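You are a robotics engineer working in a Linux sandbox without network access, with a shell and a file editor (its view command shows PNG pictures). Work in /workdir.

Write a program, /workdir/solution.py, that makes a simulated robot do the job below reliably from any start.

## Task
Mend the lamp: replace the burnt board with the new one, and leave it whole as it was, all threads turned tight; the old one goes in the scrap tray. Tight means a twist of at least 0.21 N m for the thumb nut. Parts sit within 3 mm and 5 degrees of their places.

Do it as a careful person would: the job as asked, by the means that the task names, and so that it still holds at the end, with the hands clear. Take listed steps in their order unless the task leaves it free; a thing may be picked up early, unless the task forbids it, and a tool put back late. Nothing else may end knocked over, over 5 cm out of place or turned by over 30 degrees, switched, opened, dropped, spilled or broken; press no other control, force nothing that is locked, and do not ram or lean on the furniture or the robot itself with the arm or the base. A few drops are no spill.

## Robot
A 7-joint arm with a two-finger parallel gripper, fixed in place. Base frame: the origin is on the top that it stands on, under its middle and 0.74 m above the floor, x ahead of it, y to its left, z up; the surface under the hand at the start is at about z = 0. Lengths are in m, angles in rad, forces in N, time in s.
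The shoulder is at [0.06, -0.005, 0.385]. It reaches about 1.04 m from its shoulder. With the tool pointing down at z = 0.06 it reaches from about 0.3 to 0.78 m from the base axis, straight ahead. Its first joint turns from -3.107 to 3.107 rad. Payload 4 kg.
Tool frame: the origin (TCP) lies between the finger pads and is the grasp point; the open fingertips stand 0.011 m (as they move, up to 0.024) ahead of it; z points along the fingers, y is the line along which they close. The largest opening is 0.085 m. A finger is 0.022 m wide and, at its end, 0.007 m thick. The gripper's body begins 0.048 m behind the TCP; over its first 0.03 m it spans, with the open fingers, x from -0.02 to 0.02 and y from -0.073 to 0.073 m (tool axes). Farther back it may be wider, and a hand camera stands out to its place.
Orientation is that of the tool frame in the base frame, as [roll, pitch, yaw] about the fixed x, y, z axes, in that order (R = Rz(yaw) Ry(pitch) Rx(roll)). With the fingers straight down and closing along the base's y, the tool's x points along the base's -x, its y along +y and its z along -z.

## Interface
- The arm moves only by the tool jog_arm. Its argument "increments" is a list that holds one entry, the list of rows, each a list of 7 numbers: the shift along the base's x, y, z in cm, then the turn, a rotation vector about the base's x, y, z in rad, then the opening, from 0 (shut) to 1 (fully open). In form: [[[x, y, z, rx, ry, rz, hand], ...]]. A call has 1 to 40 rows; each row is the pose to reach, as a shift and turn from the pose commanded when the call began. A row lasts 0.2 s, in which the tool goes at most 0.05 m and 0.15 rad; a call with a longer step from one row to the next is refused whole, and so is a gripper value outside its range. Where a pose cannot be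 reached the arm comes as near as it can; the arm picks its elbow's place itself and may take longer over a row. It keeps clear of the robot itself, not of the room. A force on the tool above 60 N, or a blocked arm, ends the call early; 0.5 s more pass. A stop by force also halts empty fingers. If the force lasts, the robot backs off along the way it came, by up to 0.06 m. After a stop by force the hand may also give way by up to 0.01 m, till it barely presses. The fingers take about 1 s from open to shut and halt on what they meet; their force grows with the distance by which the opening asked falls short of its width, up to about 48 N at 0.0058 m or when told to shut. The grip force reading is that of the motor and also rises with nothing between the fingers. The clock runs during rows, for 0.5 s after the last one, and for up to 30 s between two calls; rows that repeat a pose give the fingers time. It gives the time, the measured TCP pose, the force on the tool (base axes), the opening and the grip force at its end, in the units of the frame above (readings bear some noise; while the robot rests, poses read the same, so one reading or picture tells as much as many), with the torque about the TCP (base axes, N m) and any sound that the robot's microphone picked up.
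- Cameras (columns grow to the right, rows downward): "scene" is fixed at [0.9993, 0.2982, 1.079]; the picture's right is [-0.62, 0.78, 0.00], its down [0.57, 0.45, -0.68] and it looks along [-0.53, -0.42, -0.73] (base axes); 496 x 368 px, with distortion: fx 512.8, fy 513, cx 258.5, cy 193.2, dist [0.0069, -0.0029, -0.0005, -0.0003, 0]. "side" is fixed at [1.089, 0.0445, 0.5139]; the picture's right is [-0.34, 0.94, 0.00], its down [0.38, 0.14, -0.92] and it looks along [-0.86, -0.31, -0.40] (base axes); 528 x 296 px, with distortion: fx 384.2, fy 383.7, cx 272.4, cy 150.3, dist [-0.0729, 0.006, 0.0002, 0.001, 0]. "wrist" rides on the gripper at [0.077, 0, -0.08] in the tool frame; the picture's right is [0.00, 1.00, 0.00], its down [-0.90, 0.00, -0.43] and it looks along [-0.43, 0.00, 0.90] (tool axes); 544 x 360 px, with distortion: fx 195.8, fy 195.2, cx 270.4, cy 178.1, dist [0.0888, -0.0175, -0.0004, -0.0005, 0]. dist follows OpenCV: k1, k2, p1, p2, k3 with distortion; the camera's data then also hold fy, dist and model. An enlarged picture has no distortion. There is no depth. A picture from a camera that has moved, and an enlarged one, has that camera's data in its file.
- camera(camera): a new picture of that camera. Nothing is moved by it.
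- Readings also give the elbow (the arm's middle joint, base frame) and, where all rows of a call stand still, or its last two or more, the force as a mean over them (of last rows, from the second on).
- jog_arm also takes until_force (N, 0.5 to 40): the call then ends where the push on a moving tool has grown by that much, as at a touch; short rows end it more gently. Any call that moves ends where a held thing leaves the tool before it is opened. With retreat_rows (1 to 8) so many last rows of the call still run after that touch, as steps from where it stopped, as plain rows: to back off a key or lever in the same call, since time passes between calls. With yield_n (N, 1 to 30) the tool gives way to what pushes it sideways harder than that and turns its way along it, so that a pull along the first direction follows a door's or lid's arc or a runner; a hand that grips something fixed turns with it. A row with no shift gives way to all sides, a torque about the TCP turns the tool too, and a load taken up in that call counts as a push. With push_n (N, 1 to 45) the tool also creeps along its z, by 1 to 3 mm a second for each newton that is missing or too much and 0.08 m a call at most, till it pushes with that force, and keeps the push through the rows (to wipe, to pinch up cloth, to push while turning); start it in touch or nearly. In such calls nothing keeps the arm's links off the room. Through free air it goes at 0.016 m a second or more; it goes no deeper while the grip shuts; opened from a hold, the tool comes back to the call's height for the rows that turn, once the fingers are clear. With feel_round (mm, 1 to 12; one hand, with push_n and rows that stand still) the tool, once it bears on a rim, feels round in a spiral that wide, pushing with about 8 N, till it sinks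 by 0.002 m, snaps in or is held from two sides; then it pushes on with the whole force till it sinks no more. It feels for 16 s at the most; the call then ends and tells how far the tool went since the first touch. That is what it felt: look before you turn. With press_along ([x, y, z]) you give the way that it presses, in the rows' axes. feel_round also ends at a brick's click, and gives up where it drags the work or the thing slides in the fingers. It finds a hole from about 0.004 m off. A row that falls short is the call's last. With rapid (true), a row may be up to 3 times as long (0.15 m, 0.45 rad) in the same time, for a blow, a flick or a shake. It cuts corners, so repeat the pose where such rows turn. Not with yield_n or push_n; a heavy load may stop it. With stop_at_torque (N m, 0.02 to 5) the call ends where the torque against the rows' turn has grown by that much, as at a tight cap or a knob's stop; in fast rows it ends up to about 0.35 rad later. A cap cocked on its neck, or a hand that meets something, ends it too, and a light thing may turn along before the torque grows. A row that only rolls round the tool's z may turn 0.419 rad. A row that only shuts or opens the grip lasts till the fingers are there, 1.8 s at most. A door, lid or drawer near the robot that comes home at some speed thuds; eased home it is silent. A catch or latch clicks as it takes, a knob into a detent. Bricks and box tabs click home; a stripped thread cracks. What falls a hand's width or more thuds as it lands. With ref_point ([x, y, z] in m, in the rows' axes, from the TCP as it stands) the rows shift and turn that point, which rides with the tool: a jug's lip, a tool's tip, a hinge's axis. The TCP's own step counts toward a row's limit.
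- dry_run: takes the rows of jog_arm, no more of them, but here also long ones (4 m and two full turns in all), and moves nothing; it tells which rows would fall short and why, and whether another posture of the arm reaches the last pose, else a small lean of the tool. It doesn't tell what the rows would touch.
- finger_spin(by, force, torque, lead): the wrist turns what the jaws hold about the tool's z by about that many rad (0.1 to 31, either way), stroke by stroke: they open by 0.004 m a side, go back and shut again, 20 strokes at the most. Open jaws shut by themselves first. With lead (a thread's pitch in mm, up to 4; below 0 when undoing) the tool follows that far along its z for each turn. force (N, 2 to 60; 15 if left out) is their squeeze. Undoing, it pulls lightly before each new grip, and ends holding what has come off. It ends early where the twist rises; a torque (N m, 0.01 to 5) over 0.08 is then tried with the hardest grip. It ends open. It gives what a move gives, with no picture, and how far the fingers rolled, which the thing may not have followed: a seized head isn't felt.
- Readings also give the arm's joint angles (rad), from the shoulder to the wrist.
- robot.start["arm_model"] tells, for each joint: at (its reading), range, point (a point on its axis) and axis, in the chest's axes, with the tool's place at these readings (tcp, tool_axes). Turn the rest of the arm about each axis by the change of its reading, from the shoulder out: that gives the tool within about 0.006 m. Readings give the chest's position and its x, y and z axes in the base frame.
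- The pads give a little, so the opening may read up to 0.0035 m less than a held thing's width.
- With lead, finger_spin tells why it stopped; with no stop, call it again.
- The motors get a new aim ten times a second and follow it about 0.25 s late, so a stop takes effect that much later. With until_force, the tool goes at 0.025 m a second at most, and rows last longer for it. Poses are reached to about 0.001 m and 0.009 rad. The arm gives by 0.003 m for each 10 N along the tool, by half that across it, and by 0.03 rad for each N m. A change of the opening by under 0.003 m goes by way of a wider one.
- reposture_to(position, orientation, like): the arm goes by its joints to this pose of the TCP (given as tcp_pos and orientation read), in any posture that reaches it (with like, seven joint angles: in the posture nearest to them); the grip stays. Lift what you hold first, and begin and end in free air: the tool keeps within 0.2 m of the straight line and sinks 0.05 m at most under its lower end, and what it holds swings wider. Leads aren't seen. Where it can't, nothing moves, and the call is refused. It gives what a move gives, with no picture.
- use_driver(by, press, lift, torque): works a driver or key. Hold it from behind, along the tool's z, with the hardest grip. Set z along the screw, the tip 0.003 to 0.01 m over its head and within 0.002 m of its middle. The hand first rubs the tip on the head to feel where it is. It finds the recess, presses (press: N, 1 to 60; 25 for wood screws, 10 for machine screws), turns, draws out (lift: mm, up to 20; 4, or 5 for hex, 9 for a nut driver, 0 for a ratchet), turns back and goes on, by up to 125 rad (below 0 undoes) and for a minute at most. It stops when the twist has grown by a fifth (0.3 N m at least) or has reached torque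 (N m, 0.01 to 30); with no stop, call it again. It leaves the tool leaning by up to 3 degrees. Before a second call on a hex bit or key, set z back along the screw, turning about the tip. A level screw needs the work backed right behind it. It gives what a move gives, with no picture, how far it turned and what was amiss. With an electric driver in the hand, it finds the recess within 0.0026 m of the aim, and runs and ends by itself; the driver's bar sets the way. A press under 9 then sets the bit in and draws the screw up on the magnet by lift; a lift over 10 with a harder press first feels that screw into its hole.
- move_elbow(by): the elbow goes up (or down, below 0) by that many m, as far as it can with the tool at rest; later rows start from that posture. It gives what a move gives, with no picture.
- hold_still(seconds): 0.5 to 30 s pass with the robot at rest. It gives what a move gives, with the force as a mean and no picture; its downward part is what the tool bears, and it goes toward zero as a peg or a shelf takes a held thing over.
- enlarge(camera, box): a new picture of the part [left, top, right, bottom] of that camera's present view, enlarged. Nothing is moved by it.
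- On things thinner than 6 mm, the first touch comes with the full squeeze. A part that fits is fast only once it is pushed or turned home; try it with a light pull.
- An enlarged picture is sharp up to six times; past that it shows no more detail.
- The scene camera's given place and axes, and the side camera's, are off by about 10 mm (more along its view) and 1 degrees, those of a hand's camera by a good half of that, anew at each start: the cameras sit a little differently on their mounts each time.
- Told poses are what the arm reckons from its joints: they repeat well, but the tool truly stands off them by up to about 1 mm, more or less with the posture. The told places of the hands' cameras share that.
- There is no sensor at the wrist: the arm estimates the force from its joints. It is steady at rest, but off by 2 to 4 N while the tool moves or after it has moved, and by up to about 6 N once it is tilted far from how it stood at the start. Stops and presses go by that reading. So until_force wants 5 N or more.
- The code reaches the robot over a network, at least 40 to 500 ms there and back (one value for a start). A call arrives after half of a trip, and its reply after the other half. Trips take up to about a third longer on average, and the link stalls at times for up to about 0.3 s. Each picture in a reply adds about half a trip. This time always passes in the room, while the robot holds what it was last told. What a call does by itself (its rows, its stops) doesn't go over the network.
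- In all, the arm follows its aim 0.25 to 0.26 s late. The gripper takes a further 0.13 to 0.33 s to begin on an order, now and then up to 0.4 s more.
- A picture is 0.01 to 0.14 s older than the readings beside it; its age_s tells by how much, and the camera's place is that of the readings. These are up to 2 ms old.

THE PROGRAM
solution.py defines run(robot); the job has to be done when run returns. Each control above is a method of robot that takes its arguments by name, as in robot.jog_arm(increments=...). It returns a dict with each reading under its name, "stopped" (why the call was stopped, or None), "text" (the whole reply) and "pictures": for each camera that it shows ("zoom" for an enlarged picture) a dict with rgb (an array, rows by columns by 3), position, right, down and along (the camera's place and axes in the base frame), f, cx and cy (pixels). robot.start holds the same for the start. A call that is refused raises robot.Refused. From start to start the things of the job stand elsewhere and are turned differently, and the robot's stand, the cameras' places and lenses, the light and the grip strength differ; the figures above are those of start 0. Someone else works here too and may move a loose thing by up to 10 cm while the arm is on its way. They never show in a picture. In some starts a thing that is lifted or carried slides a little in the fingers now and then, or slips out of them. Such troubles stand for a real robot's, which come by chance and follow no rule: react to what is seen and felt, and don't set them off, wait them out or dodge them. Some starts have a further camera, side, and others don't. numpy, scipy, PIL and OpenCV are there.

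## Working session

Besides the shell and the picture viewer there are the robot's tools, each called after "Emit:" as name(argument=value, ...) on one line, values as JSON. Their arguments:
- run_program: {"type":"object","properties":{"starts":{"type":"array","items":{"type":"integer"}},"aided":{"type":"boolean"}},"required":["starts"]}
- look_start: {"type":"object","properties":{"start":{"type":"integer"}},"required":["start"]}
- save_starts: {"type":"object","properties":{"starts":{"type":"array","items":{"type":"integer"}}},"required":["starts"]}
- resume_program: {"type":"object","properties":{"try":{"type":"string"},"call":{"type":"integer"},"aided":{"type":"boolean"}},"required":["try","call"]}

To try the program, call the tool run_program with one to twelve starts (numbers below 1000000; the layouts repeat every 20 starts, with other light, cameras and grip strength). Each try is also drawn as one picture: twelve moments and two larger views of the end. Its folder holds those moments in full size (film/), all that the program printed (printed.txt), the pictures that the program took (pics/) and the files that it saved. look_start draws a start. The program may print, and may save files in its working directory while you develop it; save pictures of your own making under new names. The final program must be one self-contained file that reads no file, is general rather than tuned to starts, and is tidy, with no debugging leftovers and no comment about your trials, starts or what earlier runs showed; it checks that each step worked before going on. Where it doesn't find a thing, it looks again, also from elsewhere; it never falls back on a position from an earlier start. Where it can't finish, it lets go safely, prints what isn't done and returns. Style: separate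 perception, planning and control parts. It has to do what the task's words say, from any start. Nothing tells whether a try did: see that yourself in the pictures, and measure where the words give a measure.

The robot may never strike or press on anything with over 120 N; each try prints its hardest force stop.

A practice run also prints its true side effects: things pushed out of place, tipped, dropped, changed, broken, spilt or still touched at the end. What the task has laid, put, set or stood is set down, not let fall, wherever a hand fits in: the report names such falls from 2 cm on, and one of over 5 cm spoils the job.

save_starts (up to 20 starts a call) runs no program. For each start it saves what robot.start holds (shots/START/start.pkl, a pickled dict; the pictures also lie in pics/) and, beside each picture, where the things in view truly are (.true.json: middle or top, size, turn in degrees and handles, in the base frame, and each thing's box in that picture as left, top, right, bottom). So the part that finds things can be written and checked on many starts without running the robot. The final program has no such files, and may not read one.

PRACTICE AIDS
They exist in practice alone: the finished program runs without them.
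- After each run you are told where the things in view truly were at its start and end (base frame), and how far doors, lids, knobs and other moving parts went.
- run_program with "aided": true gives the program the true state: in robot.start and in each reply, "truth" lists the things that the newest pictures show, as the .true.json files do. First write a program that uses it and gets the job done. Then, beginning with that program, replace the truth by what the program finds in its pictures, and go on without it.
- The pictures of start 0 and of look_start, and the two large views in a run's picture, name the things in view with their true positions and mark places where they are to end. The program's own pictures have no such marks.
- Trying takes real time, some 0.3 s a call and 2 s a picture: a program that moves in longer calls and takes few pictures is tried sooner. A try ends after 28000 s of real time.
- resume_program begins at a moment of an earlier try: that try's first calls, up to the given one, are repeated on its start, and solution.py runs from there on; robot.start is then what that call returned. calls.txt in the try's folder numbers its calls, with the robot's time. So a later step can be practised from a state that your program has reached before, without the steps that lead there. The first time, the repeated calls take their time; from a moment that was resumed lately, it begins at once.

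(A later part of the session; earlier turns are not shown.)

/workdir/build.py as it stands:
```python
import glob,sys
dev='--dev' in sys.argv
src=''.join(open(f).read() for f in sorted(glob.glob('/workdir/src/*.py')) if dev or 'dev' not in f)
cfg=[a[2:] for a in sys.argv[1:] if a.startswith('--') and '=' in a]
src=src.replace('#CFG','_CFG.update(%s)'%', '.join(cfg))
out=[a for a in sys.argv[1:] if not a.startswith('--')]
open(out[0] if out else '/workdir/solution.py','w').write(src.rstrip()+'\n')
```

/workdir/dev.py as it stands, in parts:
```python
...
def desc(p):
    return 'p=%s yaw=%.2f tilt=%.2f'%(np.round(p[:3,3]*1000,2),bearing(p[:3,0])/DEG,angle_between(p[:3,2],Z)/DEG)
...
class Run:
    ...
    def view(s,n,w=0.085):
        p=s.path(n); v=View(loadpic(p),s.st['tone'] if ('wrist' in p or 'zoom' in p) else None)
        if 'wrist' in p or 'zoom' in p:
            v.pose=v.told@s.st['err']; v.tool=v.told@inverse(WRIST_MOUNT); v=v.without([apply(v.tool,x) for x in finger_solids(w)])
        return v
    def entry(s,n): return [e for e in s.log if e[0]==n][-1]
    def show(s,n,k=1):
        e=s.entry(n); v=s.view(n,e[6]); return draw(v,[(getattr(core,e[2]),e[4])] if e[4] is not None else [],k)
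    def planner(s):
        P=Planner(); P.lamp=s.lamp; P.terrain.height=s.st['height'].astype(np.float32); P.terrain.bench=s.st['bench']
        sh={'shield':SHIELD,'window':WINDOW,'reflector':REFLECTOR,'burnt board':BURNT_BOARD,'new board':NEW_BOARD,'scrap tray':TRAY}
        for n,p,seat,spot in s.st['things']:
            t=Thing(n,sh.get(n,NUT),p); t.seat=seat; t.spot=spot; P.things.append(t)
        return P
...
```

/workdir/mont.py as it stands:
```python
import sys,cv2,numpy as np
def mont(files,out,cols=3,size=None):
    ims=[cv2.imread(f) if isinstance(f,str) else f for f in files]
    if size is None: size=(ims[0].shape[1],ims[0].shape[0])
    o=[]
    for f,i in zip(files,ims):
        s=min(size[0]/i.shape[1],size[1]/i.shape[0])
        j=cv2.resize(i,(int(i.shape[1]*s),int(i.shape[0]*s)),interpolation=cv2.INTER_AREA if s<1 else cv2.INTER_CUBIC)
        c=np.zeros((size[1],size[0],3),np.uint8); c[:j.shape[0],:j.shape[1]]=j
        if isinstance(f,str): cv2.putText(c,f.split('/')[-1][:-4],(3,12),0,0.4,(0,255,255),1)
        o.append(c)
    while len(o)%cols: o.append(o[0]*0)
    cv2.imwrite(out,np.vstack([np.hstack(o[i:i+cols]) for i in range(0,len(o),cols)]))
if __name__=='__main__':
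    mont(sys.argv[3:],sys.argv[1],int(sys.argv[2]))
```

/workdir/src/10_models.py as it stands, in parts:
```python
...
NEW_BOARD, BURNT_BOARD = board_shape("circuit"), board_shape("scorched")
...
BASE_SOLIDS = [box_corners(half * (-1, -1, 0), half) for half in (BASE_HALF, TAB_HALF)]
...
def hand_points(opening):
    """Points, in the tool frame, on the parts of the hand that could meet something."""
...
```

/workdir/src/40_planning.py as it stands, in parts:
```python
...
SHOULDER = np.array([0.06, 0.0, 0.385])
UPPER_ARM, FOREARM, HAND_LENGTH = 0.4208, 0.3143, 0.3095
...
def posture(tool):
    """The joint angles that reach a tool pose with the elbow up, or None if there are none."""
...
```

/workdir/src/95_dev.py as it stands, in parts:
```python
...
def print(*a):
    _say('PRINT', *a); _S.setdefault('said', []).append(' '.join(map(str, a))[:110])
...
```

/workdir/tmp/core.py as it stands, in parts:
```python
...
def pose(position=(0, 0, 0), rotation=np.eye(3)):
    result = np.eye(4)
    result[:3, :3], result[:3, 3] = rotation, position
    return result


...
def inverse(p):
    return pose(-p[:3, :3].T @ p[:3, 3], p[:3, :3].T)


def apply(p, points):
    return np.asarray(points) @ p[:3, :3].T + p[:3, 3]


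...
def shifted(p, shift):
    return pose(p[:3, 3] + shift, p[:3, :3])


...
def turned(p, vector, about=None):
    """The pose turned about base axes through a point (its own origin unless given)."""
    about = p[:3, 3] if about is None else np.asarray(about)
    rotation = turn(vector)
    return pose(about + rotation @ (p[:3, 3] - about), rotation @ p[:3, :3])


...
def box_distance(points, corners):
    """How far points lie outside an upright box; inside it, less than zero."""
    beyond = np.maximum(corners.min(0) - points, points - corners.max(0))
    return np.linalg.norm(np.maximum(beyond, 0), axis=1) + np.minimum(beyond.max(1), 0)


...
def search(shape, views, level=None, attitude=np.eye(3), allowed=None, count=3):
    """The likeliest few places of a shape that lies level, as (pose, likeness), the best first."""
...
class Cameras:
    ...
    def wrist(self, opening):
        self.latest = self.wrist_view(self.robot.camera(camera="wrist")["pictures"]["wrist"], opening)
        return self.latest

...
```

```bash
cd /workdir && echo "== 35"; awk -F'[][ ]' '$2>=305 && $2<=425' runs/020_start35/log.txt | cut -c1-170; echo "== 39"; awk -F'[][ ]' '$2>=365 && $2<=430' runs/020_start39/log.txt | cut -c1-190
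```

```text
== 35
[306 496s]    -> ('let go at (446.6 4.4 7.0 y-15.2 t0.0)', 'tool (446.1 5.1 57.6 y-15.3 t179.0)')
[310 501s]    confirm REFLECTOR (444.6 4.8 7.0 y-15.3 t0.0) q0.82 1 err [-1.4  0.8 -0. ] yaw -0.3 true tilt 0 
[313 507s]    confirm TRAY (700.1 543.0 15.0 y44.8 t0.0) q0.90 1  
[316 512s]    confirm BURNT_BOARD (467.8 236.7 63.9 y44.6 t0.0) q0.80 1 err [-1.2 -1.3 -0.1] yaw -0.4 true tilt 0 
[316 512s] take burnt board (463.7 232.7 82.7 y44.6 t160.0) 0.058  q [ 0.6  0.7  0.1  1.7 -0.1  0.7  0.3]
[320 517s]    confirm BURNT_BOARD (468.7 237.2 63.9 y44.8 t0.0) q0.83 1 err [-0.3 -0.8 -0.1] yaw -0.2 true tilt 0 
[330 529s]    find_in_hand BURNT_BOARD (468.7 237.0 76.2 y44.7 t2.3) q0.88 err [-0.3 -1.  -1.8] yaw -0.3 true tilt 0 from (467.9 236.7 78.1 y44.8 t0.0)
[330 529s]    -> grip x-1.5 y0.3 z21.7 pitch 17.9 w0.0360
[330 529s]    -> armed None
[330 529s] PRINT Trying again: the burnt board cannot be set down as it is held.
[330 529s] recover  q [ 0.3  0.8 -0.2  2.1 -0.1 -0.1  0.5]
[334 537s]    find_in_hand BURNT_BOARD (637.2 88.6 25.2 y44.9 t1.8) q0.89 err [-0.8 -1.4 -0.8] yaw -0.1 true tilt 2 from (637.7 88.9 23.7 y44.9 t0.1)
[334 537s]    -> grip x-1.6 y0.2 z20.0 pitch 19.8 w0.0360
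[336 540s]     jog_arm {'until_force': 6.0} stopped in row 6: the force on the tool changed by as much a [] z28.0 F [2.1, 0.6, -0.2] Mz 0.07 w 0.036
[338 543s]    -> ('let go at (637.9 88.6 9.0 y44.8 t0.0)', 'tool (634.5 84.9 63.5 y44.7 t160.2)')
[343 550s]    confirm BURNT_BOARD (639.1 88.4 9.0 y44.9 t0.0) q0.88 1 err [ 0.1 -1.6 -0. ] yaw -0.1 true tilt 0 
[343 550s] take burnt board (635.0 84.4 27.7 y44.9 t160.0) 0.058  q [ 0.1  1.  -0.1  1.3  0.1  0.9  0.6]
[347 555s]    confirm BURNT_BOARD (638.5 88.5 9.0 y44.7 t0.0) q0.86 1 err [-0.5 -1.5 -0. ] yaw -0.3 true tilt 0 
[357 567s]    find_in_hand BURNT_BOARD (638.5 88.4 22.0 y44.5 t0.4) q0.88 err [-0.5 -1.6 -1. ] yaw 0.5 true tilt 0 from (638.2 88.8 22.5 y44.7 t0.0)
[357 567s]    -> grip x-1.5 y0.5 z20.1 pitch 19.6 w0.0360
[357 567s]    -> armed None
[357 567s] PRINT Trying again: the burnt board cannot be set down as it is held.
[357 567s] recover  q [-0.2  1.  -0.3  1.7  0.   0.2  0.8]
[361 572s]    find_in_hand BURNT_BOARD (637.4 87.5 22.6 y44.7 t0.0) q0.87 err [-0.6 -1.5 -0.4] yaw -0.3 true tilt 1 from (637.3 87.7 22.5 y44.7 t0.1)
[361 572s]    -> grip x-1.6 y0.7 z20.0 pitch 19.4 w0.0360
[362 574s]     jog_arm {'until_force': 6.0} stopped in row 7: the force on the tool changed by as much a [] z27.7 F [0.3, 0.1, 1.4] Mz 0.13 w 0.036
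[364 577s]    -> ('let go at (637.9 88.6 9.0 y44.8 t0.0)', 'tool (635.2 85.0 62.3 y44.7 t160.1)')
[369 584s]    confirm BURNT_BOARD (639.5 88.3 9.0 y45.2 t0.0) q0.87 1 err [-0.5 -1.7 -0. ] yaw 0.2 true tilt 0 
[369 584s] take burnt board (635.5 84.2 27.7 y45.2 t160.0) 0.058  q [ 0.1  1.  -0.1  1.3  0.1  0.9  0.6]
[373 589s]    confirm BURNT_BOARD (639.0 88.6 9.0 y45.1 t0.0) q0.82 1 err [-1.  -1.4 -0. ] yaw 0.1 true tilt 0 
[381 598s]    find_in_hand BURNT_BOARD (639.0 88.6 22.3 y44.9 t0.7) q0.90 err [ 0.  -1.4 -0.7] yaw -0.1 true tilt 0 from (638.5 88.7 22.9 y45.1 t0.1)
[381 598s]    -> grip x-1.4 y0.4 z20.1 pitch 19.2 w0.0360
[381 598s]    -> armed None
[381 598s] PRINT Trying again: the burnt board cannot be set down as it is held.
[381 598s] recover  q [-0.2  1.  -0.3  1.6  0.1  0.2  0.8]
[385 603s]    find_in_hand BURNT_BOARD (637.6 88.2 22.5 y44.3 t0.4) q0.89 err [-0.4 -1.8 -0.5] yaw 0.3 true tilt 1 from (637.3 88.3 22.5 y44.4 t0.2)
[385 603s]    -> grip x-1.3 y0.6 z20.2 pitch 19.5 w0.0360
[386 606s]     jog_arm {'until_force': 6.0} stopped in row 7: the force on the tool changed by as much a [] z27.9 F [2.5, 0.2, -0.9] Mz 0.02 w 0.036
[388 608s]    -> ('let go at (637.9 88.6 9.0 y44.8 t0.0)', 'tool (634.5 85.1 63.0 y44.7 t160.4)')
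[393 616s]    confirm BURNT_BOARD (639.7 88.8 9.0 y44.9 t0.0) q0.85 1 err [-0.3 -1.2 -0. ] yaw -0.1 true tilt 0 
[393 616s] take burnt board (635.7 84.8 27.7 y44.9 t160.0) 0.058  q [ 0.1  1.  -0.1  1.3  0.1  0.9  0.5]
[397 621s]    confirm BURNT_BOARD (639.2 89.2 9.0 y44.8 t0.0) q0.84 1 err [-0.8 -0.8 -0. ] yaw -0.2 true tilt 0 
[405 631s]    find_in_hand BURNT_BOARD (639.0 89.1 22.3 y44.4 t0.2) q0.86 err [ 0.  -0.9 -0.7] yaw -0.6 true tilt 0 from (638.9 89.6 22.9 y44.8 t0.1)
[405 631s]    -> grip x-1.1 y0.4 z20.6 pitch 19.8 w0.0360
[405 631s]    -> armed None
[408 640s]    find_in_hand BURNT_BOARD (692.8 535.2 27.2 y44.8 t0.5) q0.84 err [-0.2 -1.8 -0.8] yaw -0.2 true tilt 0 from (693.0 535.4 27.0 y44.9 t0.0)
[408 640s]    -> grip x-1.2 y0.4 z20.3 pitch 19.3 w0.0360
[410 643s]     jog_arm {'until_force': 6.0} stopped in row 7: the force on the tool changed by as much a [] z32.3 F [-0.2, 0.7, -0.3] Mz -0.07 w 0.036
[412 646s]    -> ('let go at (693.0 536.0 13.0 y44.8 t0.0)', 'tool (690.3 533.8 66.4 y44.9 t160.2)')
[416 651s]    confirm BURNT_BOARD (695.4 538.3 13.0 y45.3 t0.0) q0.80 1 err [ 0.4 -0.7 -0. ] yaw 0.3 true tilt 0 
[419 654s]    confirm TRAY (700.2 543.0 15.0 y44.8 t0.0) q0.96 1  
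[422 662s]    confirm NEW_BOARD (296.1 -91.4 9.0 y-77.3 t0.0) q0.86 1 err [ 0.1 -0.4 -0. ] yaw -0.3 true tilt 0 
[422 662s] take new board (296.1 -91.4 25.3 y-77.3 t180.0) 0.058  q [-0.1  0.8  0.4  2.1 -0.4  0.8 -0.5]
== 39
[365 675s]    confirm BURNT_BOARD (685.3 -347.2 12.9 y-44.6 t0.1) q0.80 1 err [-0.7  0.8 -0.1] yaw 0.4 true tilt 0 
[368 679s]    confirm TRAY (684.7 -346.4 14.9 y134.9 t0.1) q0.97 1  
[372 691s]    confirm NEW_BOARD (134.8 261.1 9.0 y84.7 t0.0) q0.88 1 err [-0.2 -0.9  0. ] yaw -0.3 true tilt 0 
[372 691s] take new board (135.1 264.0 26.9 y84.7 t170.0) 0.058  q [ 0.8  0.7 -0.7  2.2  0.6  0.7 -0.5]
[376 696s]    confirm NEW_BOARD (134.7 261.0 9.0 y84.7 t0.0) q0.94 1 err [-0.3 -1.   0. ] yaw -0.3 true tilt 0 
[384 707s]    find_in_hand NEW_BOARD (134.2 261.1 23.3 y84.6 t0.3) q0.94 err [0.2 0.1 0.3] yaw -0.4 true tilt 0 from (134.3 261.0 22.6 y84.7 t0.1)
[384 707s]    -> grip x-0.1 y-0.1 z17.3 pitch -9.6 w0.0361
[384 707s]    -> armed None
[384 707s] insert (379.2 -115.1 64.0 y-45.0 t0.0)  q [ 1.1  0.9 -0.3  2.2  0.9  0.3 -0.8]
[388 719s]    find_in_hand NEW_BOARD (387.2 -122.2 81.4 y-45.7 t15.4) q0.78 err [-0.8 -0.2  0.4] yaw -0.7 true tilt 15 from (386.2 -120.3 82.4 y-45.3 t0.5)
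[388 719s]    -> grip x2.1 y0.5 z17.9 pitch -24.6 w0.0361
[391 724s]     jog_arm {} stopped in row 2: the arm was blocked; the commanded pose is [] z94.1 F [-0.4, -1.3, 0.7] Mz 0.1 w 0.0361
[391 724s] PRINT Trying again: the arm was stopped: stopped in row 2: the arm was blocked; the commanded pose is now the measured one.
[391 724s] recover  q [-0.6  0.9 -0.3  1.8  0.1  0.9 -0.4]
[395 734s]    find_in_hand NEW_BOARD (498.1 -275.1 23.2 y-14.8 t10.9) q0.00 err [ 0.1 -0.1  0.2] yaw 0.2 true tilt 11 from (496.5 -274.9 23.0 y-15.1 t0.3)
[395 734s]    -> grip x2.1 y0.5 z17.9 pitch -24.6 w0.0361
[397 736s]     jog_arm {'until_force': 6.0} stopped in row 3: the force on the tool changed by as much a [] z37.2 F [-1.0, -0.3, -2.7] Mz 0.0 w 0.0361
[398 738s]     jog_arm {'until_force': 6.0} stopped in row 3: the force on the tool changed by as much a [] z36.3 F [0.0, 0.4, -2.2] Mz 0.08 w 0.0361
[400 741s] hunt new board  q [-0.6  1.2 -0.2  1.   0.3  1.4  0.1]
[400 741s] study new board [ 0.496 -0.274  0.   ] {'close': False} q [-0.6  1.2 -0.2  1.   0.3  1.4  0.1]
[410 759s]    -> (['(497.2 -274.2 9.0 y165.2 t0.0) q0.89', '(497.2 -273.2 18.0 y-6.1 t90.0) q0.45', '(644.3 -346.2 17.9 y137.5 t90.0) q0.01'], 'err [-0.8 -0.2  0. ] yaw 0.2 true tilt 0')
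[410 759s] study new board [ 0.497 -0.274  0.009] {'close': True} q [-0.5  0.5  0.1  1.9 -0.1  0.6 -1.1]
[419 778s]    -> (['(497.2 -274.3 9.0 y165.1 t0.0) q0.87', '(499.6 -261.3 18.0 y-15.4 t90.0) q0.36', '(378.2 -115.1 64.4 y-45.1 t0.5) q0.00'], 'err [-0.8 -0.3  0. ] yaw 0.1 true tilt 0')
[419 778s] take new board (497.2 -274.3 25.4 y-14.9 t180.0) 0.058  q [-0.9  0.9 -0.5  1.6  0.6  0.8  0.7]
[423 787s]    confirm NEW_BOARD (495.6 -274.1 9.0 y-14.9 t0.0) q0.89 1 err [-2.4 -0.1  0. ] yaw 0.1 true tilt 0 
```

```bash
cd /workdir && ls runs/020_start39 | head; grep -nE "^ *(38[4-9]|39[0-3])\b" runs/020_start39/calls.txt | cut -c1-420; cat dev.py | head -60
```

```text
calls.txt
film
film.png
log.txt
pics
printed.txt
solution.py
state.pkl
384:384 707.2 s camera
385:385 715.9 s jog_arm
386:386 717.4 s jog_arm
387:387 718.9 s jog_arm
388:388 719.1 s camera
389:389 720.9 s jog_arm
390:390 722.0 s jog_arm
391:391 723.6 s jog_arm
392:392 725.7 s jog_arm
393:393 732.2 s jog_arm
import subprocess,json,pickle,glob,os,time
subprocess.run(['python3','/workdir/build.py','/workdir/tmp/core.py'])
import sys; sys.path.insert(0,'/workdir/tmp')
from core import *
from mont import mont
np.set_printoptions(precision=4,suppress=True,linewidth=180)
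MOUNT=pose((0.077,0,-0.08),Rotation.from_matrix(np.array([[0,1,0],[-0.9021,0,-0.4315],[-0.4315,0,0.9021]]).T).as_matrix())
def loadpic(path):
    d=json.load(open(path[:-4]+'.json')); d['rgb']=cv2.imread(path)[:,:,::-1].copy(); return d
def load(path,err=np.eye(4),opening=None):
    v=View(loadpic(path))
    if 'wrist' in path or opening is not None:
        v.pose=v.told@err; v.tool=v.told@inverse(MOUNT)
        if opening is not None: v=v.without([apply(v.tool,s) for s in finger_solids(opening)])
    return v
def draw(v,things,k=2,shade=True):
    im=v.rgb[:,:,::-1].copy()
    if shade: im=im*(0.6+0.4*v.open[:,:,None])+np.array([40,0,40])*(1-v.open[:,:,None])
    im=cv2.resize(np.clip(im,0,255).astype(np.uint8),None,fx=k,fy=k,interpolation=cv2.INTER_CUBIC)
    for sh,pl in things:
        idx,px,n,o=visible_wires(sh,pl,v)
        for p,oo in zip(px,o): cv2.circle(im,tuple(int(round(c)) for c in ((p+0.5)*k-0.5)*8),8,(0,255,0) if oo else (255,255,0),-1,cv2.LINE_AA,3)
    return im
def desc(p):
    return 'p=%s yaw=%.2f tilt=%.2f'%(np.round(p[:3,3]*1000,2),bearing(p[:3,0])/DEG,angle_between(p[:3,2],Z)/DEG)
def twist(p): return np.r_[p[:3,3]*1000,Rotation.from_matrix(p[:3,:3]).as_rotvec()/DEG].round(2)
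import core
class Run:
    def __init__(s,name):
        s.dir=f'/workdir/runs/{name}'; s.st=pickle.load(open(s.dir+'/state.pkl','rb')); s.log=s.st['log']; s.lamp=s.st['lamp']
    def path(s,n):
        if not hasattr(s,'pm'):
            calls=[int(l.split()[0]) for l in open(s.dir+'/calls.txt') if l.split()[-1] in ('camera','enlarge')]
            fs=sorted((f for f in glob.glob(s.dir+'/pics/*.png') if not os.path.basename(f).startswith('000_')),key=lambda f:int(os.path.basename(f).split('_')[0]))
            if len(calls)!=len(fs): print('picture count differs',len(calls),len(fs))
            s.pm=dict(zip(calls[-len(fs):],fs))
        return s.pm[max(k for k in s.pm if k<=n)]
    def view(s,n,w=0.085):
        p=s.path(n); v=View(loadpic(p),s.st['tone'] if ('wrist' in p or 'zoom' in p) else None)
        if 'wrist' in p or 'zoom' in p:
            v.pose=v.told@s.st['err']; v.tool=v.told@inverse(WRIST_MOUNT); v=v.without([apply(v.tool,x) for x in finger_solids(w)])
        return v
    def entry(s,n): return [e for e in s.log if e[0]==n][-1]
    def show(s,n,k=1):
        e=s.entry(n); v=s.view(n,e[6]); return draw(v,[(getattr(core,e[2]),e[4])] if e[4] is not None else [],k)
    def planner(s):
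        P=Planner(); P.lamp=s.lamp; P.terrain.height=s.st['height'].astype(np.float32); P.terrain.bench=s.st['bench']
        sh={'shield':SHIELD,'window':WINDOW,'reflector':REFLECTOR,'burnt board':BURNT_BOARD,'new board':NEW_BOARD,'scrap tray':TRAY}
        for n,p,seat,spot in s.st['things']:
            t=Thing(n,sh.get(n,NUT),p); t.seat=seat; t.spot=spot; P.things.append(t)
        return P
    def map(s,k=3):
        P=s.planner(); h=P.surface(); im=cv2.applyColorMap((h/0.29*255).astype(np.uint8),cv2.COLORMAP_TURBO); im[(h==0)&P.terrain.bench]=(200,200,200); im[(h==0)&~P.terrain.bench]=(90,160,90)
        im=im[60:320,40:380][::-1,::-1]; return cv2.resize(im,None,fx=k,fy=k,interpolation=cv2.INTER_NEAREST)
def true_pose(e):
    names={'NEW_BOARD':'board','BURNT_BOARD':'burnt board','REFLECTOR':'reflector','WINDOW':'lamp window','SHIELD':'amber shield','NUT':'thumb nut'}
    c=[t for t in e[7] or [] if t['name']==names.get(e[2])]
    if not c or e[4] is None: return None
    return min(c,key=lambda t:np.linalg.norm(t['centre']-e[4][:3,3]))
```

```bash
cd /workdir && python3 - <<'E'
from dev import *
R=Run('020_start39')
v=R.view(388,0.036); print(desc(v.tool), v.tool[:3,:3].round(2))
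e=R.entry(388); held=e[4]; grip=inverse(v.tool)@held
seat=R.lamp@pose((0,0,0.064))
if seat[:3,0]@held[:3,0]<0: seat=turned(seat,Z*np.pi)
for h in (0.014,0):
    tool=shifted(seat,Z*h)@inverse(grip); P=R.planner()
    pts=apply(inverse(R.lamp),apply(tool,hand_points(0.036)))
    print(h,desc(tool),posture(tool), min((box_distance(pts,s).min(),i,pts[box_distance(pts,s).argmin()].round(3).tolist()) for i,s in enumerate(BASE_SOLIDS)))
    w=tool[:3,3]-HAND_LENGTH*tool[:3,2]-SHOULDER; print('span',np.linalg.norm(w),np.linalg.norm(w[:2]))
cv2.imwrite('tmp/m.png',R.show(388,2))
E
```

```text
p=[ 387.21 -123.02   98.54] yaw=-45.18 tilt=170.79 [[ 0.7  -0.71 -0.11]
 [-0.7  -0.7   0.12]
 [-0.16 -0.01 -0.99]]
0.014 p=[ 382.52 -119.     94.37] yaw=-44.60 tilt=155.44 [-0.4692470458217645, np.float64(0.8703942824049589), 0.0, np.float64(1.8020920802861773), np.float64(-0.16641535260202017), np.float64(0.8859387073890448), np.float64(-0.17701477408663235)] (np.float64(0.00898364465923139), 3, [0.085, -0.0, 0.124])
span 0.4639181103356851 0.4638282450683884
0 p=[ 382.52 -119.     80.37] yaw=-44.60 tilt=155.44 [-0.4692470458217645, np.float64(0.9010974083181544), 0.0, np.float64(1.8003382106292287), np.float64(-0.17049657296024812), np.float64(0.8573991177494779), np.float64(-0.1706737026784202)] (np.float64(-0.005016355340768608), 3, [0.085, -0.0, 0.11])
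span 0.464404647390542 0.4638282450683884
```

View /workdir/tmp/m.png

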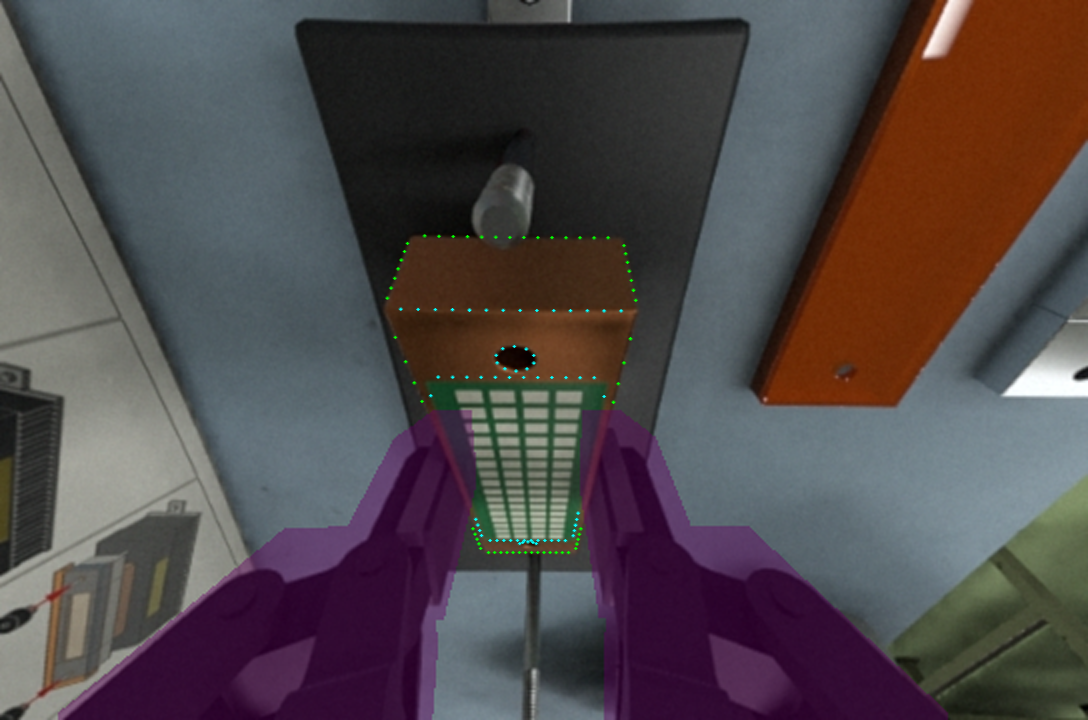

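```bash
cd /workdir && cat exp.py; python3 - <<'E'
from dev import *
R=Run('020_start39')
v=R.view(384,0.036); e=R.entry(384); held=e[4]; grip=inverse(v.tool)@held
P=R.planner(); T={t.name:t for t in P.things}
for n in ('shield','window','reflector','first thumb nut','second thumb nut'): T[n].lost=True
seat=R.lamp@pose((0,0,0.064))
goal=shifted(seat,Z*0.014)@inverse(grip)
print(desc(v.tool),desc(goal))
body=np.concatenate([hand_points(0.036),apply(grip,NEW_BOARD.body)])
route=P.route(v.tool,goal,body,T['new board'])
for p in route: print(desc(p),np.round(posture(p),2) if posture(p) is not None else None, apply(inverse(R.lamp),(p@grip)[:3,3]).round(3))
E
```

```text
import sys,subprocess
# usage: exp.py script.py  -> solution.py = core + script
subprocess.run(['python3','build.py','tmp/core.py'])
open('solution.py','w').write(open('tmp/core.py').read()+'\n\n'+open(sys.argv[1]).read())
p=[134.38 263.84  39.86] yaw=84.66 tilt=170.15 p=[ 381.12 -116.97   94.61] yaw=-44.85 tilt=170.43
p=[134.38 263.84 147.58] yaw=84.66 tilt=170.15 [1.32 0.54 0.   2.24 0.05 0.53 0.11] [-0.439  0.093  0.131]
p=[150.03 250.66 147.6 ] yaw=79.15 tilt=170.23 [1.25 0.53 0.   2.27 0.04 0.51 0.09] [-0.419  0.095  0.131]
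p=[164.28 236.8  147.6 ] yaw=73.64 tilt=170.31 [1.18 0.52 0.   2.29 0.04 0.5  0.07] [-0.399  0.095  0.131]
p=[177.23 222.54 147.65] yaw=68.13 tilt=170.39 [1.1  0.51 0.   2.32 0.03 0.48 0.06] [-0.38   0.094  0.131]
p=[189.   208.13 147.69] yaw=62.61 tilt=170.45 [1.03 0.5  0.   2.34 0.02 0.47 0.04] [-0.362  0.092  0.131]
p=[199.77 193.79 147.69] yaw=57.10 tilt=170.51 [0.95 0.5  0.   2.36 0.02 0.45 0.03] [-0.345  0.089  0.131]
p=[209.76 179.66  74.64] yaw=51.59 tilt=170.57 [0.88 0.75 0.   2.4  0.02 0.16 0.  ] [-0.328  0.086  0.058]
p=[219.17 165.84  71.36] yaw=46.08 tilt=170.62 [ 0.81  0.76  0.    2.41 -0.    0.14  0.  ] [-0.312  0.083  0.055]
p=[228.25 152.37  99.79] yaw=40.57 tilt=170.66 [ 0.73  0.65  0.    2.42 -0.02  0.23 -0.  ] [-0.296  0.08   0.083]
p=[237.23 139.23 149.78] yaw=35.06 tilt=170.70 [ 0.66  0.48  0.    2.4  -0.02  0.43 -0.03] [-0.281  0.077  0.133]
p=[246.29 126.32 207.11] yaw=29.55 tilt=170.72 [ 0.58  0.3   0.    2.34 -0.02  0.67 -0.05] [-0.265  0.074  0.19 ]
p=[255.63 113.53 207.11] yaw=24.03 tilt=170.75 [ 0.51  0.3   0.    2.34 -0.02  0.67 -0.07] [-0.25   0.072  0.19 ]
p=[265.35 100.68 259.67] yaw=18.52 tilt=170.76 [ 0.43  0.17  0.    2.25 -0.02  0.89 -0.09] [-0.234  0.07   0.243]
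p=[275.55  87.55 259.67] yaw=13.01 tilt=170.77 [ 0.36  0.17  0.    2.24 -0.03  0.89 -0.11] [-0.218  0.068  0.243]
p=[286.24  73.92 259.66] yaw=7.50 tilt=170.77 [ 0.28  0.18  0.    2.23 -0.03  0.89 -0.13] [-0.201  0.066  0.243]
p=[297.37  59.55 259.64] yaw=1.99 tilt=170.76 [ 0.21  0.2   0.    2.21 -0.04  0.9  -0.15] [-0.183  0.064  0.243]
p=[308.85  44.2  259.66] yaw=-3.52 tilt=170.75 [ 0.14  0.21  0.    2.19 -0.04  0.9  -0.17] [-0.164  0.061  0.243]
p=[320.5   27.66 259.66] yaw=-9.03 tilt=170.73 [ 0.06  0.23  0.    2.16 -0.05  0.91 -0.19] [-0.144  0.058  0.243]
p=[332.09   9.73 233.38] yaw=-14.54 tilt=170.70 [-0.01  0.31  0.    2.17 -0.06  0.82 -0.2 ] [-0.124  0.054  0.217]
p=[343.37  -9.71 207.09] yaw=-20.05 tilt=170.67 [-0.08  0.39  0.    2.17 -0.07  0.74 -0.21] [-0.102  0.048  0.19 ]
p=[354.   -30.77 152.76] yaw=-25.56 tilt=170.63 [-0.16  0.54  0.    2.19 -0.09  0.57 -0.21] [-0.08   0.041  0.136]
p=[363.65 -53.46 152.76] yaw=-31.07 tilt=170.58 [-0.23  0.56  0.    2.15 -0.09  0.6  -0.23] [-0.057  0.032  0.136]
p=[371.96 -77.76 152.75] yaw=-36.58 tilt=170.52 [-0.3   0.57  0.    2.1  -0.1   0.62 -0.26] [-0.034  0.021  0.136]
p=[ 378.57 -103.56  152.72] yaw=-42.10 tilt=170.46 [-0.37  0.59  0.    2.06 -0.1   0.65 -0.28] [-0.011  0.008  0.136]
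p=[ 381.12 -116.97  152.68] yaw=-44.85 tilt=170.43 [-0.41  0.6   0.    2.04 -0.1   0.66 -0.29] [0.    0.    0.136]
```

```bash
cd /workdir && cat > tmp/e1.py <<'E'
def run(robot):
    print(robot.start['tcp_pos'], robot.start['orientation'], robot.start['force'], robot.start['joint angles'], robot.start['text'][:300])
    robot.camera(camera='wrist'); robot.camera(camera='scene')
    r=robot.hold_still(seconds=1); print(r['tcp_pos'], r['force'])
    r=robot.jog_arm(increments=[[[0]*7]*2]); print(r['tcp_pos'], r['force'])
E
python3 exp.py tmp/e1.py
```

```text
(no output)
```

Emit:
resume_program(try="020_start39", call=386, aided=true)

```text
start 39: the program ran to its end; ended at 721 s after 4 calls; force stops 0; side effects: uv board is still touched; picture: runs/021_start39/film.png
truly, at the start (base frame, m): board middle [0.135, 0.262, 0.009], turned -95.0 degrees; reflector middle [0.38, -0.115, 0.08], turned -45.0 degrees; amber shield middle [0.38, -0.115, 0.096], turned -45.0 degrees; thumb nut middle [0.32, -0.055, 0.113], turned -45.0 degrees; thumb nut middle [0.44, -0.175, 0.113], turned -45.0 degrees; burnt board middle [0.38, -0.115, 0.064], turned -45.0 degrees; scrap top [0.686, -0.346, 0.004], turned -45.0 degrees; lid middle [0.481, -0.41, 0.164], turned -52.0 degrees; full ink bottle middle [0.481, -0.41, 0.084], turned -52.0 degrees
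truly, at the end (base frame, m): board middle [0.38, -0.115, 0.135], turned 135.0 degrees; reflector middle [0.274, -0.328, 0.007], turned -45.0 degrees; lamp window middle [0.645, -0.168, 0.006], turned 15.0 degrees; amber shield middle [0.337, -0.264, 0.007], turned -45.0 degrees; thumb nut middle [0.275, 0.311, 0.01], turned 63.0 degrees; thumb nut middle [0.698, -0.254, 0.01], turned -51.0 degrees; burnt board middle [0.686, -0.348, 0.013], turned -45.0 degrees; scrap top [0.686, -0.346, 0.004], turned -45.0 degrees; leaflet middle [0.526, 0.127, 0.133], turned -56.0 degrees; lid middle [0.481, -0.41, 0.164], turned -52.0 degrees; full ink bottle middle [0.481, -0.41, 0.084], turned -52.0 degrees; scrap tray middle [0.686, -0.346, 0.015], turned -45.0 degrees
[0.3818, -0.1164, 0.1538] [-3.14, 0.173, -0.782] [-0.3, -0.3, -1.3] [-0.574, 0.614, -0.23, 2.026, 0.098, 0.674, -0.489] t: 717.4
tcp_pos: [0.3818, -0.1164, 0.1538]
orientation: [-3.14, 0.173, -0.782]
force: [-0.3, -0.3, -1.3]
mean force: [-0.15, -0.3, -1.31]
moment: [-0.1, 0.21, 0.12]
gripper_width: 0.0361
grip_force: 42.8
joint angles: [-0.574, 0.614, -0.23, 2.026, 0.098, 0.674, -0.489]
elbow: [0.2601, -0.1359, 0.72
[0.3818, -0.1163, 0.1538] [-0.5, -0.3, -1.2]
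[0.3818, -0.1164, 0.1538] [-0.6, -0.4, -1.3]
```

```bash
cd /workdir; ls runs/021_start39/pics | tail -5; python3 - <<'E'
import cv2,glob
f=sorted(glob.glob('/workdir/runs/021_start39/pics/*wrist.png'))[-1]; cv2.imwrite('/workdir/tmp/m.png',cv2.imread(f))
E
```

```text
434_wrist.json
434_wrist.png
435_scene.json
435_scene.png
```

View /workdir/tmp/m.png

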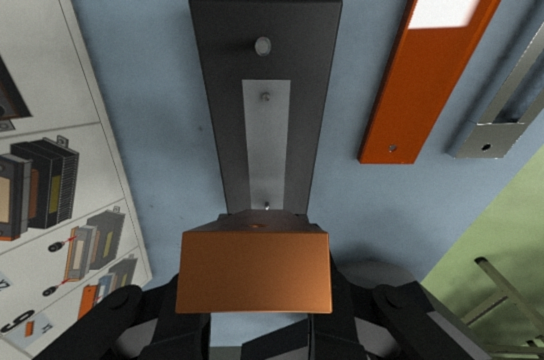

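```bash
cd /workdir && python3 - <<'E'
import re,glob,numpy as np
rows=[]
for f in sorted(glob.glob('runs/019_*/log.txt')+glob.glob('runs/020_*/log.txt')):
    first=None;name=None
    for l in open(f):
        m=re.search(r'\] take (.*?) \(',l)
        if m: first=None;name=m.group(1)
        m=re.search(r'grip x(\S+) y(\S+) z(\S+) pitch (\S+)',l)
        if m:
            g=np.array(list(map(float,m.groups())))
            if first is not None:
                d=g-first
                if abs(d[3])>2.5 or np.hypot(d[0],d[2])>4: rows.append((f.split('/')[1],l.split()[0],name,d.round(1).tolist()))
            first=g
for r in rows: print(*r)
print(); 
for f in sorted(glob.glob('runs/019_*/log.txt')+glob.glob('runs/020_*/log.txt')):
    for l in open(f):
        m=re.search(r'find_in_hand.* q(\d\.\d\d)',l)
        if m and float(m.group(1))<0.55: print(f.split('/')[1],l[:150].strip())
E
python3 - <<'E'
import cv2
a=cv2.imread('/workdir/shots/19/pics/000_scene.png') if False else None
import glob
fs=[glob.glob('/workdir/runs/020_start39/pics/000_s*.png'),glob.glob('/workdir/runs/020_start51/pics/000_s*.png')]
print(fs)
E
```

```text
019_start21 [388 new board [2.2, -0.1, 3.5, 0.7]
019_start23 [425 new board [0.3, -0.5, 6.5, 0.3]
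019_start23 [514 shield [-0.2, 0.0, 5.1, 0.1]
019_start27 [267 window [-0.1, -0.2, 6.3, 0.5]
019_start27 [293 reflector [0.8, 0.0, 6.9, 1.2]
020_start26 [249 shield [-7.6, -0.1, 0.6, -0.6]
020_start29 [305 reflector [-0.2, -0.3, 4.8, 0.3]
020_start29 [334 burnt board [0.0, -0.1, 4.4, 1.0]
020_start39 [357 burnt board [-2.2, 0.2, 8.2, 1.2]
020_start39 [388 new board [2.2, 0.6, 0.6, -15.0]
020_start39 [600 first thumb nut [-7.3, 0.3, 5.2, -0.3]
020_start39 [656 first thumb nut [-0.3, -0.7, -4.1, 0.0]
020_start41 [427 new board [0.2, 0.6, -0.6, -10.2]
020_start51 [410 new board [0.3, 0.1, 1.3, -3.1]
020_start52 [255 shield [0.2, -0.0, 6.6, 0.0]
020_start58 [303 reflector [4.2, -0.2, -0.3, 1.4]

019_start25 [250 449s]    find_in_hand SHIELD (519.8 257.7 127.9 y45.0 t0.1) q0.47 err [-1.2 -0.3 -0.1] yaw -0.0 true tilt 0 from (520.5 257.1 128.3 y44.9 t0.0)
019_start25 [253 454s]    find_in_hand SHIELD (435.3 342.9 21.0 y44.4 t0.1) q0.50 err [-0.7 -0.1 -0. ] yaw -0.6 true tilt 0 from (435.4 342.9 20.7 y44.5 t0.1)
019_start25 [541 884s]    find_in_hand SHIELD (435.9 342.7 20.6 y45.0 t0.2) q0.47 err [-1.1 -0.3 -0.4] yaw -0.0 true tilt 0 from (436.1 341.7 20.8 y44.9 t0.1)
019_start25 [544 889s]    find_in_hand SHIELD (520.6 257.0 127.9 y44.9 t0.2) q0.50 err [-1.4 -0.  -1.1] yaw -0.1 true tilt 0 from (520.6 256.8 128.1 y45.0 t0.1)
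019_start27 [236 515s]    find_in_hand SHIELD (498.9 -187.3 127.0 y-0.3 t0.3) q0.49 err [-1.1  0.7 -1. ] yaw -0.3 true tilt 0 from (499.1 -187.0 128.1 y-0.1 t0.0)
019_start27 [239 521s]    find_in_hand SHIELD (499.9 -52.1 21.7 y-0.3 t0.6) q0.47 err [-1.1 -0.1 -0.3] yaw -0.3 true tilt 1 from (500.2 -52.2 21.0 y-0.2 t0.3)
019_start27 [492 983s]    find_in_hand SHIELD (500.3 -52.7 20.7 y-0.5 t0.1) q0.50 err [-0.7  0.3 -0.3] yaw -0.5 true tilt 0 from (500.2 -52.4 20.3 y-0.1 t0.0)
019_start27 [495 989s]    find_in_hand SHIELD (499.1 -186.9 127.0 y0.0 t0.2) q0.51 err [-0.9  0.1 -1. ] yaw 0.0 true tilt 0 from (499.0 -187.1 127.7 y0.1 t0.1)
019_start31 [322 605s]    find_in_hand SHIELD (449.8 187.8 127.2 y-0.6 t0.0) q0.46 err [-0.2 -0.2 -0.8] yaw -0.6 true tilt 0 from (448.9 187.3 128.3 y-0.5 t0.0)
019_start31 [325 610s]    find_in_hand SHIELD (448.0 52.3 21.5 y-0.6 t0.4) q0.49 err [-1.   0.3 -1.5] yaw -0.6 true tilt 0 from (448.3 52.2 21.2 y-0.6 t0.0)
019_start31 [543 944s]    find_in_hand SHIELD (447.6 51.9 19.6 y-0.6 t0.2) q0.50 err [-1.4 -0.1 -0.4] yaw -0.6 true tilt 0 from (447.3 51.3 20.5 y-0.6 t0.0)
019_start31 [546 949s]    find_in_hand SHIELD (449.5 187.9 128.0 y-0.7 t0.3) q0.45 err [-0.5 -0.1 -1. ] yaw -0.7 true tilt 0 from (449.3 188.1 128.2 y-0.5 t0.2)
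020_start26 [249 422s]    find_in_hand SHIELD (437.2 18.0 20.4 y-0.0 t0.7) q0.49 err [-7.8  1.  -0.6] yaw -0.0 true tilt 0 from (444.8 17.9 21.0 y0.0 t0.2)
020_start28 [500 813s]    find_in_hand NUT (528.4 298.3 130.1 y-44.7 t1.0) q0.54 err [-0.6 -0.7  0.1] yaw 29.3 true tilt 0 from (528.2 298.5 130.1 y-44.7 t0.1)
020_start39 [395 734s]    find_in_hand NEW_BOARD (498.1 -275.1 23.2 y-14.8 t10.9) q0.00 err [ 0.1 -0.1  0.2] yaw 0.2 true tilt 11 from (496.5 -274.9 23.0 y-15.1 t
020_start39 [596 1092s]    find_in_hand NUT (326.2 -300.6 20.7 y91.2 t24.1) q0.50 err [-4.8 -1.6 -5.3] yaw 64.2 true tilt 54 from (330.1 -300.5 26.3 y91.2 t23.9)
020_start39 [600 1099s]    find_in_hand NUT (435.5 -172.3 122.9 y45.0 t0.4) q0.53 err [ -6.5   3.7 -15.1] yaw 60.0 true tilt 54 from (439.3 -174.9 130.6 y45.0 t0.
[['/workdir/runs/020_start39/pics/000_scene.png', '/workdir/runs/020_start39/pics/000_side.png'], ['/workdir/runs/020_start51/pics/000_scene.png', '/workdir/runs/020_start51/pics/000_side.png']]
```

```bash
cd /workdir && awk -F'[][ ]' '($2>=112 && $2<=150) || ($2>=555 && $2<=690)' runs/020_start39/log.txt | grep -v armed | cut -c1-200
```

```text
[118 231s]    find_in_hand NUT (438.4 -177.3 131.0 y-45.4 t0.0) q0.78 err [ 0.4 -1.3 -0. ] yaw 35.6 true tilt 0 from (438.7 -176.2 131.1 y-45.4 t0.0)
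[118 231s]    -> grip x-2.0 y-0.1 z17.0 pitch 0.1 w0.0271
[119 236s]     jog_arm {} stopped in row 21: the held thing left the tool; the command [] z60.6 F [-0.5, -0.4, -1.4] Mz 0.08 w 0.0
[119 236s] PRINT Trying again: the thing slipped out of the fingers.
[119 236s] recover  q [-0.4  1.3 -0.1  0.8  0.1  1.1  0.6]
[120 238s] hunt first thumb nut  q [-0.4  1.2 -0.1  0.8  0.1  1.2  0.6]
[120 238s] study first thumb nut [ 0.7   -0.214  0.   ] {'close': False} q [-0.4  1.2 -0.1  0.8  0.1  1.2  0.6]
[130 256s]    -> (['(697.5 -254.4 10.0 y-49.7 t180.0) q0.82', '(697.5 -254.4 10.6 y9.0 t177.7) q0.75', '(698.3 -254.2 10.0 y-127.7 t0.0) q0.71'], 'err [-0.5 -0.4  0. ] yaw 1.3 true tilt 180')
[130 256s] study first thumb nut [ 0.698 -0.254  0.01 ] {'close': True} q [-0.3  1.1  0.2  0.7 -0.2  1.4 -1.1]
[142 285s]    -> (['(697.5 -254.1 10.2 y46.3 t180.0) q0.75', '(697.6 -254.1 11.0 y-72.9 t176.5) q0.73', '(697.5 -254.1 10.6 y111.2 t178.2) q0.72'], 'err [-0.5 -0.1  0.2] yaw -82.7 true tilt 180')
[146 305s]    confirm NUT (318.7 -54.8 113.0 y-45.0 t0.0) q0.37 1 err [-1.3  0.2  0. ] yaw 0.0 true tilt 0 
[150 310s]    confirm NUT (318.7 -55.2 113.0 y-45.0 t0.0) q0.82 2 err [-1.3 -0.2  0. ] yaw 0.0 true tilt 0 
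[150 310s] take second thumb nut (318.7 -55.2 129.1 y-15.0 t180.0) 0.05  q [-0.2  0.4 -0.   2.2  0.   0.8  0.3]
[557 992s]    find_in_hand NUT (335.9 -307.8 27.7 y106.0 t108.5) q0.67 err [-0.1  0.2 -1.3] yaw -86.0 true tilt 109 from (336.3 -306.9 30.2 y106.0 t109.0)
[557 992s]    -> grip x-1.4 y0.6 z18.4 pitch 169.5 w0.0276
[558 995s]     jog_arm {'until_force': 6.0} stopped in row 6: the force on the tool changed by as much a [] z24.5 F [1.6, 1.2, 4.1] Mz 0.02 w 0.0276
[560 998s]    -> ('let go at (335.8 -307.2 16.4 y105.0 t109.0)', 'tool (332.6 -292.4 59.2 y-73.8 t118.9)')
[560 998s] hunt first thumb nut  q [ 0.3  1.5  0.4  2.5 -0.8 -1.  -1.1]
[560 998s] study first thumb nut [ 0.336 -0.307  0.   ] {'close': False} q [ 0.3  1.5  0.4  2.5 -0.8 -1.  -1.1]
[570 1017s]    -> (['(331.1 -298.8 10.0 y-14.5 t0.0) q0.84', '(330.8 -298.1 9.4 y-136.5 t8.3) q0.75', '(331.5 -302.1 15.5 y174.9 t120.4) q0.73'], 'err [ 1.1 -2.8 -2. ] yaw -39.5 true tilt 53')
[570 1017s] study first thumb nut [ 0.331 -0.299  0.01 ] {'close': True} q [-1.   0.5 -0.3  1.9  0.2  0.8  1. ]
[582 1048s]    -> (['(329.9 -299.7 12.7 y91.0 t23.9) q0.64', '(330.2 -299.4 11.8 y-140.0 t14.7) q0.64', '(330.8 -298.4 10.0 y-83.0 t0.0) q0.60'], 'err [-0.1 -3.7  0.7] yaw 66.0 true tilt 53')
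[582 1048s] take first thumb nut (331.4 -299.5 26.8 y8.1 t180.0) 0.05  q [-0.5  0.8  0.5  1.8 -0.4  0.8 -0.8]
[587 1081s]    confirm NUT (330.2 -300.2 12.6 y91.2 t23.9) q0.59 1 err [ 0.2 -4.2  0.6] yaw 66.2 true tilt 53 
[596 1092s]    find_in_hand NUT (326.2 -300.6 20.7 y91.2 t24.1) q0.50 err [-4.8 -1.6 -5.3] yaw 64.2 true tilt 54 from (330.1 -300.5 26.3 y91.2 t23.9)
[596 1092s]    -> grip x-5.3 y-0.5 z19.8 pitch 23.8 w0.0283
[596 1092s] insert (438.8 -175.3 113.0 y45.0 t0.0)  q [-0.9  0.9 -0.1  2.   0.3  0.3  0.7]
[600 1099s]    find_in_hand NUT (435.5 -172.3 122.9 y45.0 t0.4) q0.53 err [ -6.5   3.7 -15.1] yaw 60.0 true tilt 54 from (439.3 -174.9 130.6 y45.0 t0.1)
[600 1099s]    -> grip x-12.6 y-0.2 z25.0 pitch 23.5 w0.0283
[606 1108s]    -> ('let go at (438.8 -175.3 119.0 y45.0 t0.0)', 'tool (440.1 -176.5 178.9 y-36.9 t156.0)')
[611 1114s]    confirm NUT (435.5 -172.7 121.4 y45.0 t1.5) q0.00 1 err [-123.5  107.3  109.4] yaw 33.0 true tilt 53 from (438.8 -175.3 119.0 y45.0 t0.0)
[615 1119s]    confirm NUT (437.5 -180.9 118.0 y45.0 t1.4) q0.00 2 err [-121.5   99.1  106. ] yaw 33.0 true tilt 53 from (438.8 -175.3 119.0 y45.0 t0.0)
[615 1119s] hunt first thumb nut  q [-0.4  0.5  0.   1.9 -0.   0.8  0.6]
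[615 1119s] study first thumb nut [ 0.439 -0.175  0.   ] {'close': False} q [-0.4  0.5  0.   1.9 -0.   0.8  0.6]
[624 1135s]    -> (['(558.8 -279.8 12.9 y105.3 t56.0) q0.81', '(558.7 -279.8 13.0 y6.4 t56.3) q0.81', '(556.6 -285.6 17.6 y-65.8 t124.6) q0.73'], 'err [-0.2  0.2  0.9] yaw -86.7 true tilt 53')
[624 1135s] study first thumb nut [ 0.559 -0.28   0.013] {'close': True} q [-0.1  0.5  0.5  1.9 -0.3  0.8 -0.9]
[636 1165s]    -> (['(559.1 -280.1 13.8 y-33.6 t54.5) q0.82', '(559.1 -280.0 13.9 y-30.0 t54.6) q0.82', '(559.1 -280.1 13.9 y-47.9 t54.5) q0.81'], 'err [ 0.1 -0.1  1.8] yaw -45.6 true tilt 53')
[636 1165s] take first thumb nut (557.9 -283.0 27.5 y-111.9 t180.0) 0.04  q [-0.6  0.9 -0.2  1.4  0.2  0.9  1.1]
[641 1194s]    confirm NUT (558.8 -279.5 13.3 y-33.9 t53.5) q0.87 1 err [-0.2  0.5  1.3] yaw -45.9 true tilt 53 
[651 1206s]    find_in_hand NUT (558.9 -278.7 24.9 y-34.1 t52.8) q0.71 err [-0.1  0.3 -0.1] yaw -43.1 true tilt 54 from (559.5 -279.1 26.8 y-33.9 t53.5)
[651 1206s]    -> grip x-3.5 y0.6 z16.8 pitch 52.5 w0.0269
[656 1219s]    find_in_hand NUT (354.9 -263.8 26.7 y74.6 t0.3) q0.64 err [-2.1 -0.8  1.7] yaw -63.4 true tilt 1 from (358.5 -264.3 24.4 y75.0 t0.1)
[656 1219s]    -> grip x-3.8 y-0.1 z12.7 pitch 52.5 w0.0269
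[658 1222s]     jog_arm {'until_force': 6.0} stopped in row 5: the force on the tool changed by as much a [] z23.7 F [0.0, -0.1, 1.9] Mz -0.01 w 0.0269
[660 1226s]    -> ('let go at (358.1 -263.6 10.0 y75.0 t0.0)', 'tool (350.7 -263.7 58.4 y2.9 t127.5)')
[665 1234s]    confirm NUT (358.3 -262.8 10.0 y75.0 t0.0) q0.45 1 err [-0.7  0.2  0. ] yaw -63.0 true tilt 0 
[669 1239s]    confirm NUT (358.4 -263.0 10.0 y75.0 t0.0) q0.78 2 err [-0.6 -0.   0. ] yaw -63.0 true tilt 0 
[669 1239s] take first thumb nut (358.4 -263.0 26.1 y-45.0 t180.0) 0.05  q [-0.7  0.8 -0.   1.8  0.   0.7  0.8]
[674 1247s]    confirm NUT (358.1 -262.6 10.0 y75.0 t0.0) q0.77 1 err [-0.9  0.4  0. ] yaw -63.0 true tilt 0 
[685 1260s]    find_in_hand NUT (357.7 -263.3 23.9 y75.0 t0.6) q0.81 err [-1.3  0.7 -0.1] yaw -64.0 true tilt 0 from (358.3 -263.0 24.2 y75.0 t0.0)
[685 1260s]    -> grip x0.1 y0.5 z16.1 pitch 0.5 w0.0276
[685 1260s] insert (438.8 -175.3 113.0 y105.0 t0.0)  q [-0.6  0.9  0.1  2.  -0.4  0.3  0.3]
[689 1265s]    find_in_hand NUT (438.8 -174.9 131.2 y105.2 t0.3) q0.82 err [-1.2  0.1  0.2] yaw -63.8 true tilt 0 from (438.9 -175.2 130.9 y105.2 t0.2)
[689 1265s]    -> grip x-0.0 y0.3 z15.8 pitch 0.7 w0.0276
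```

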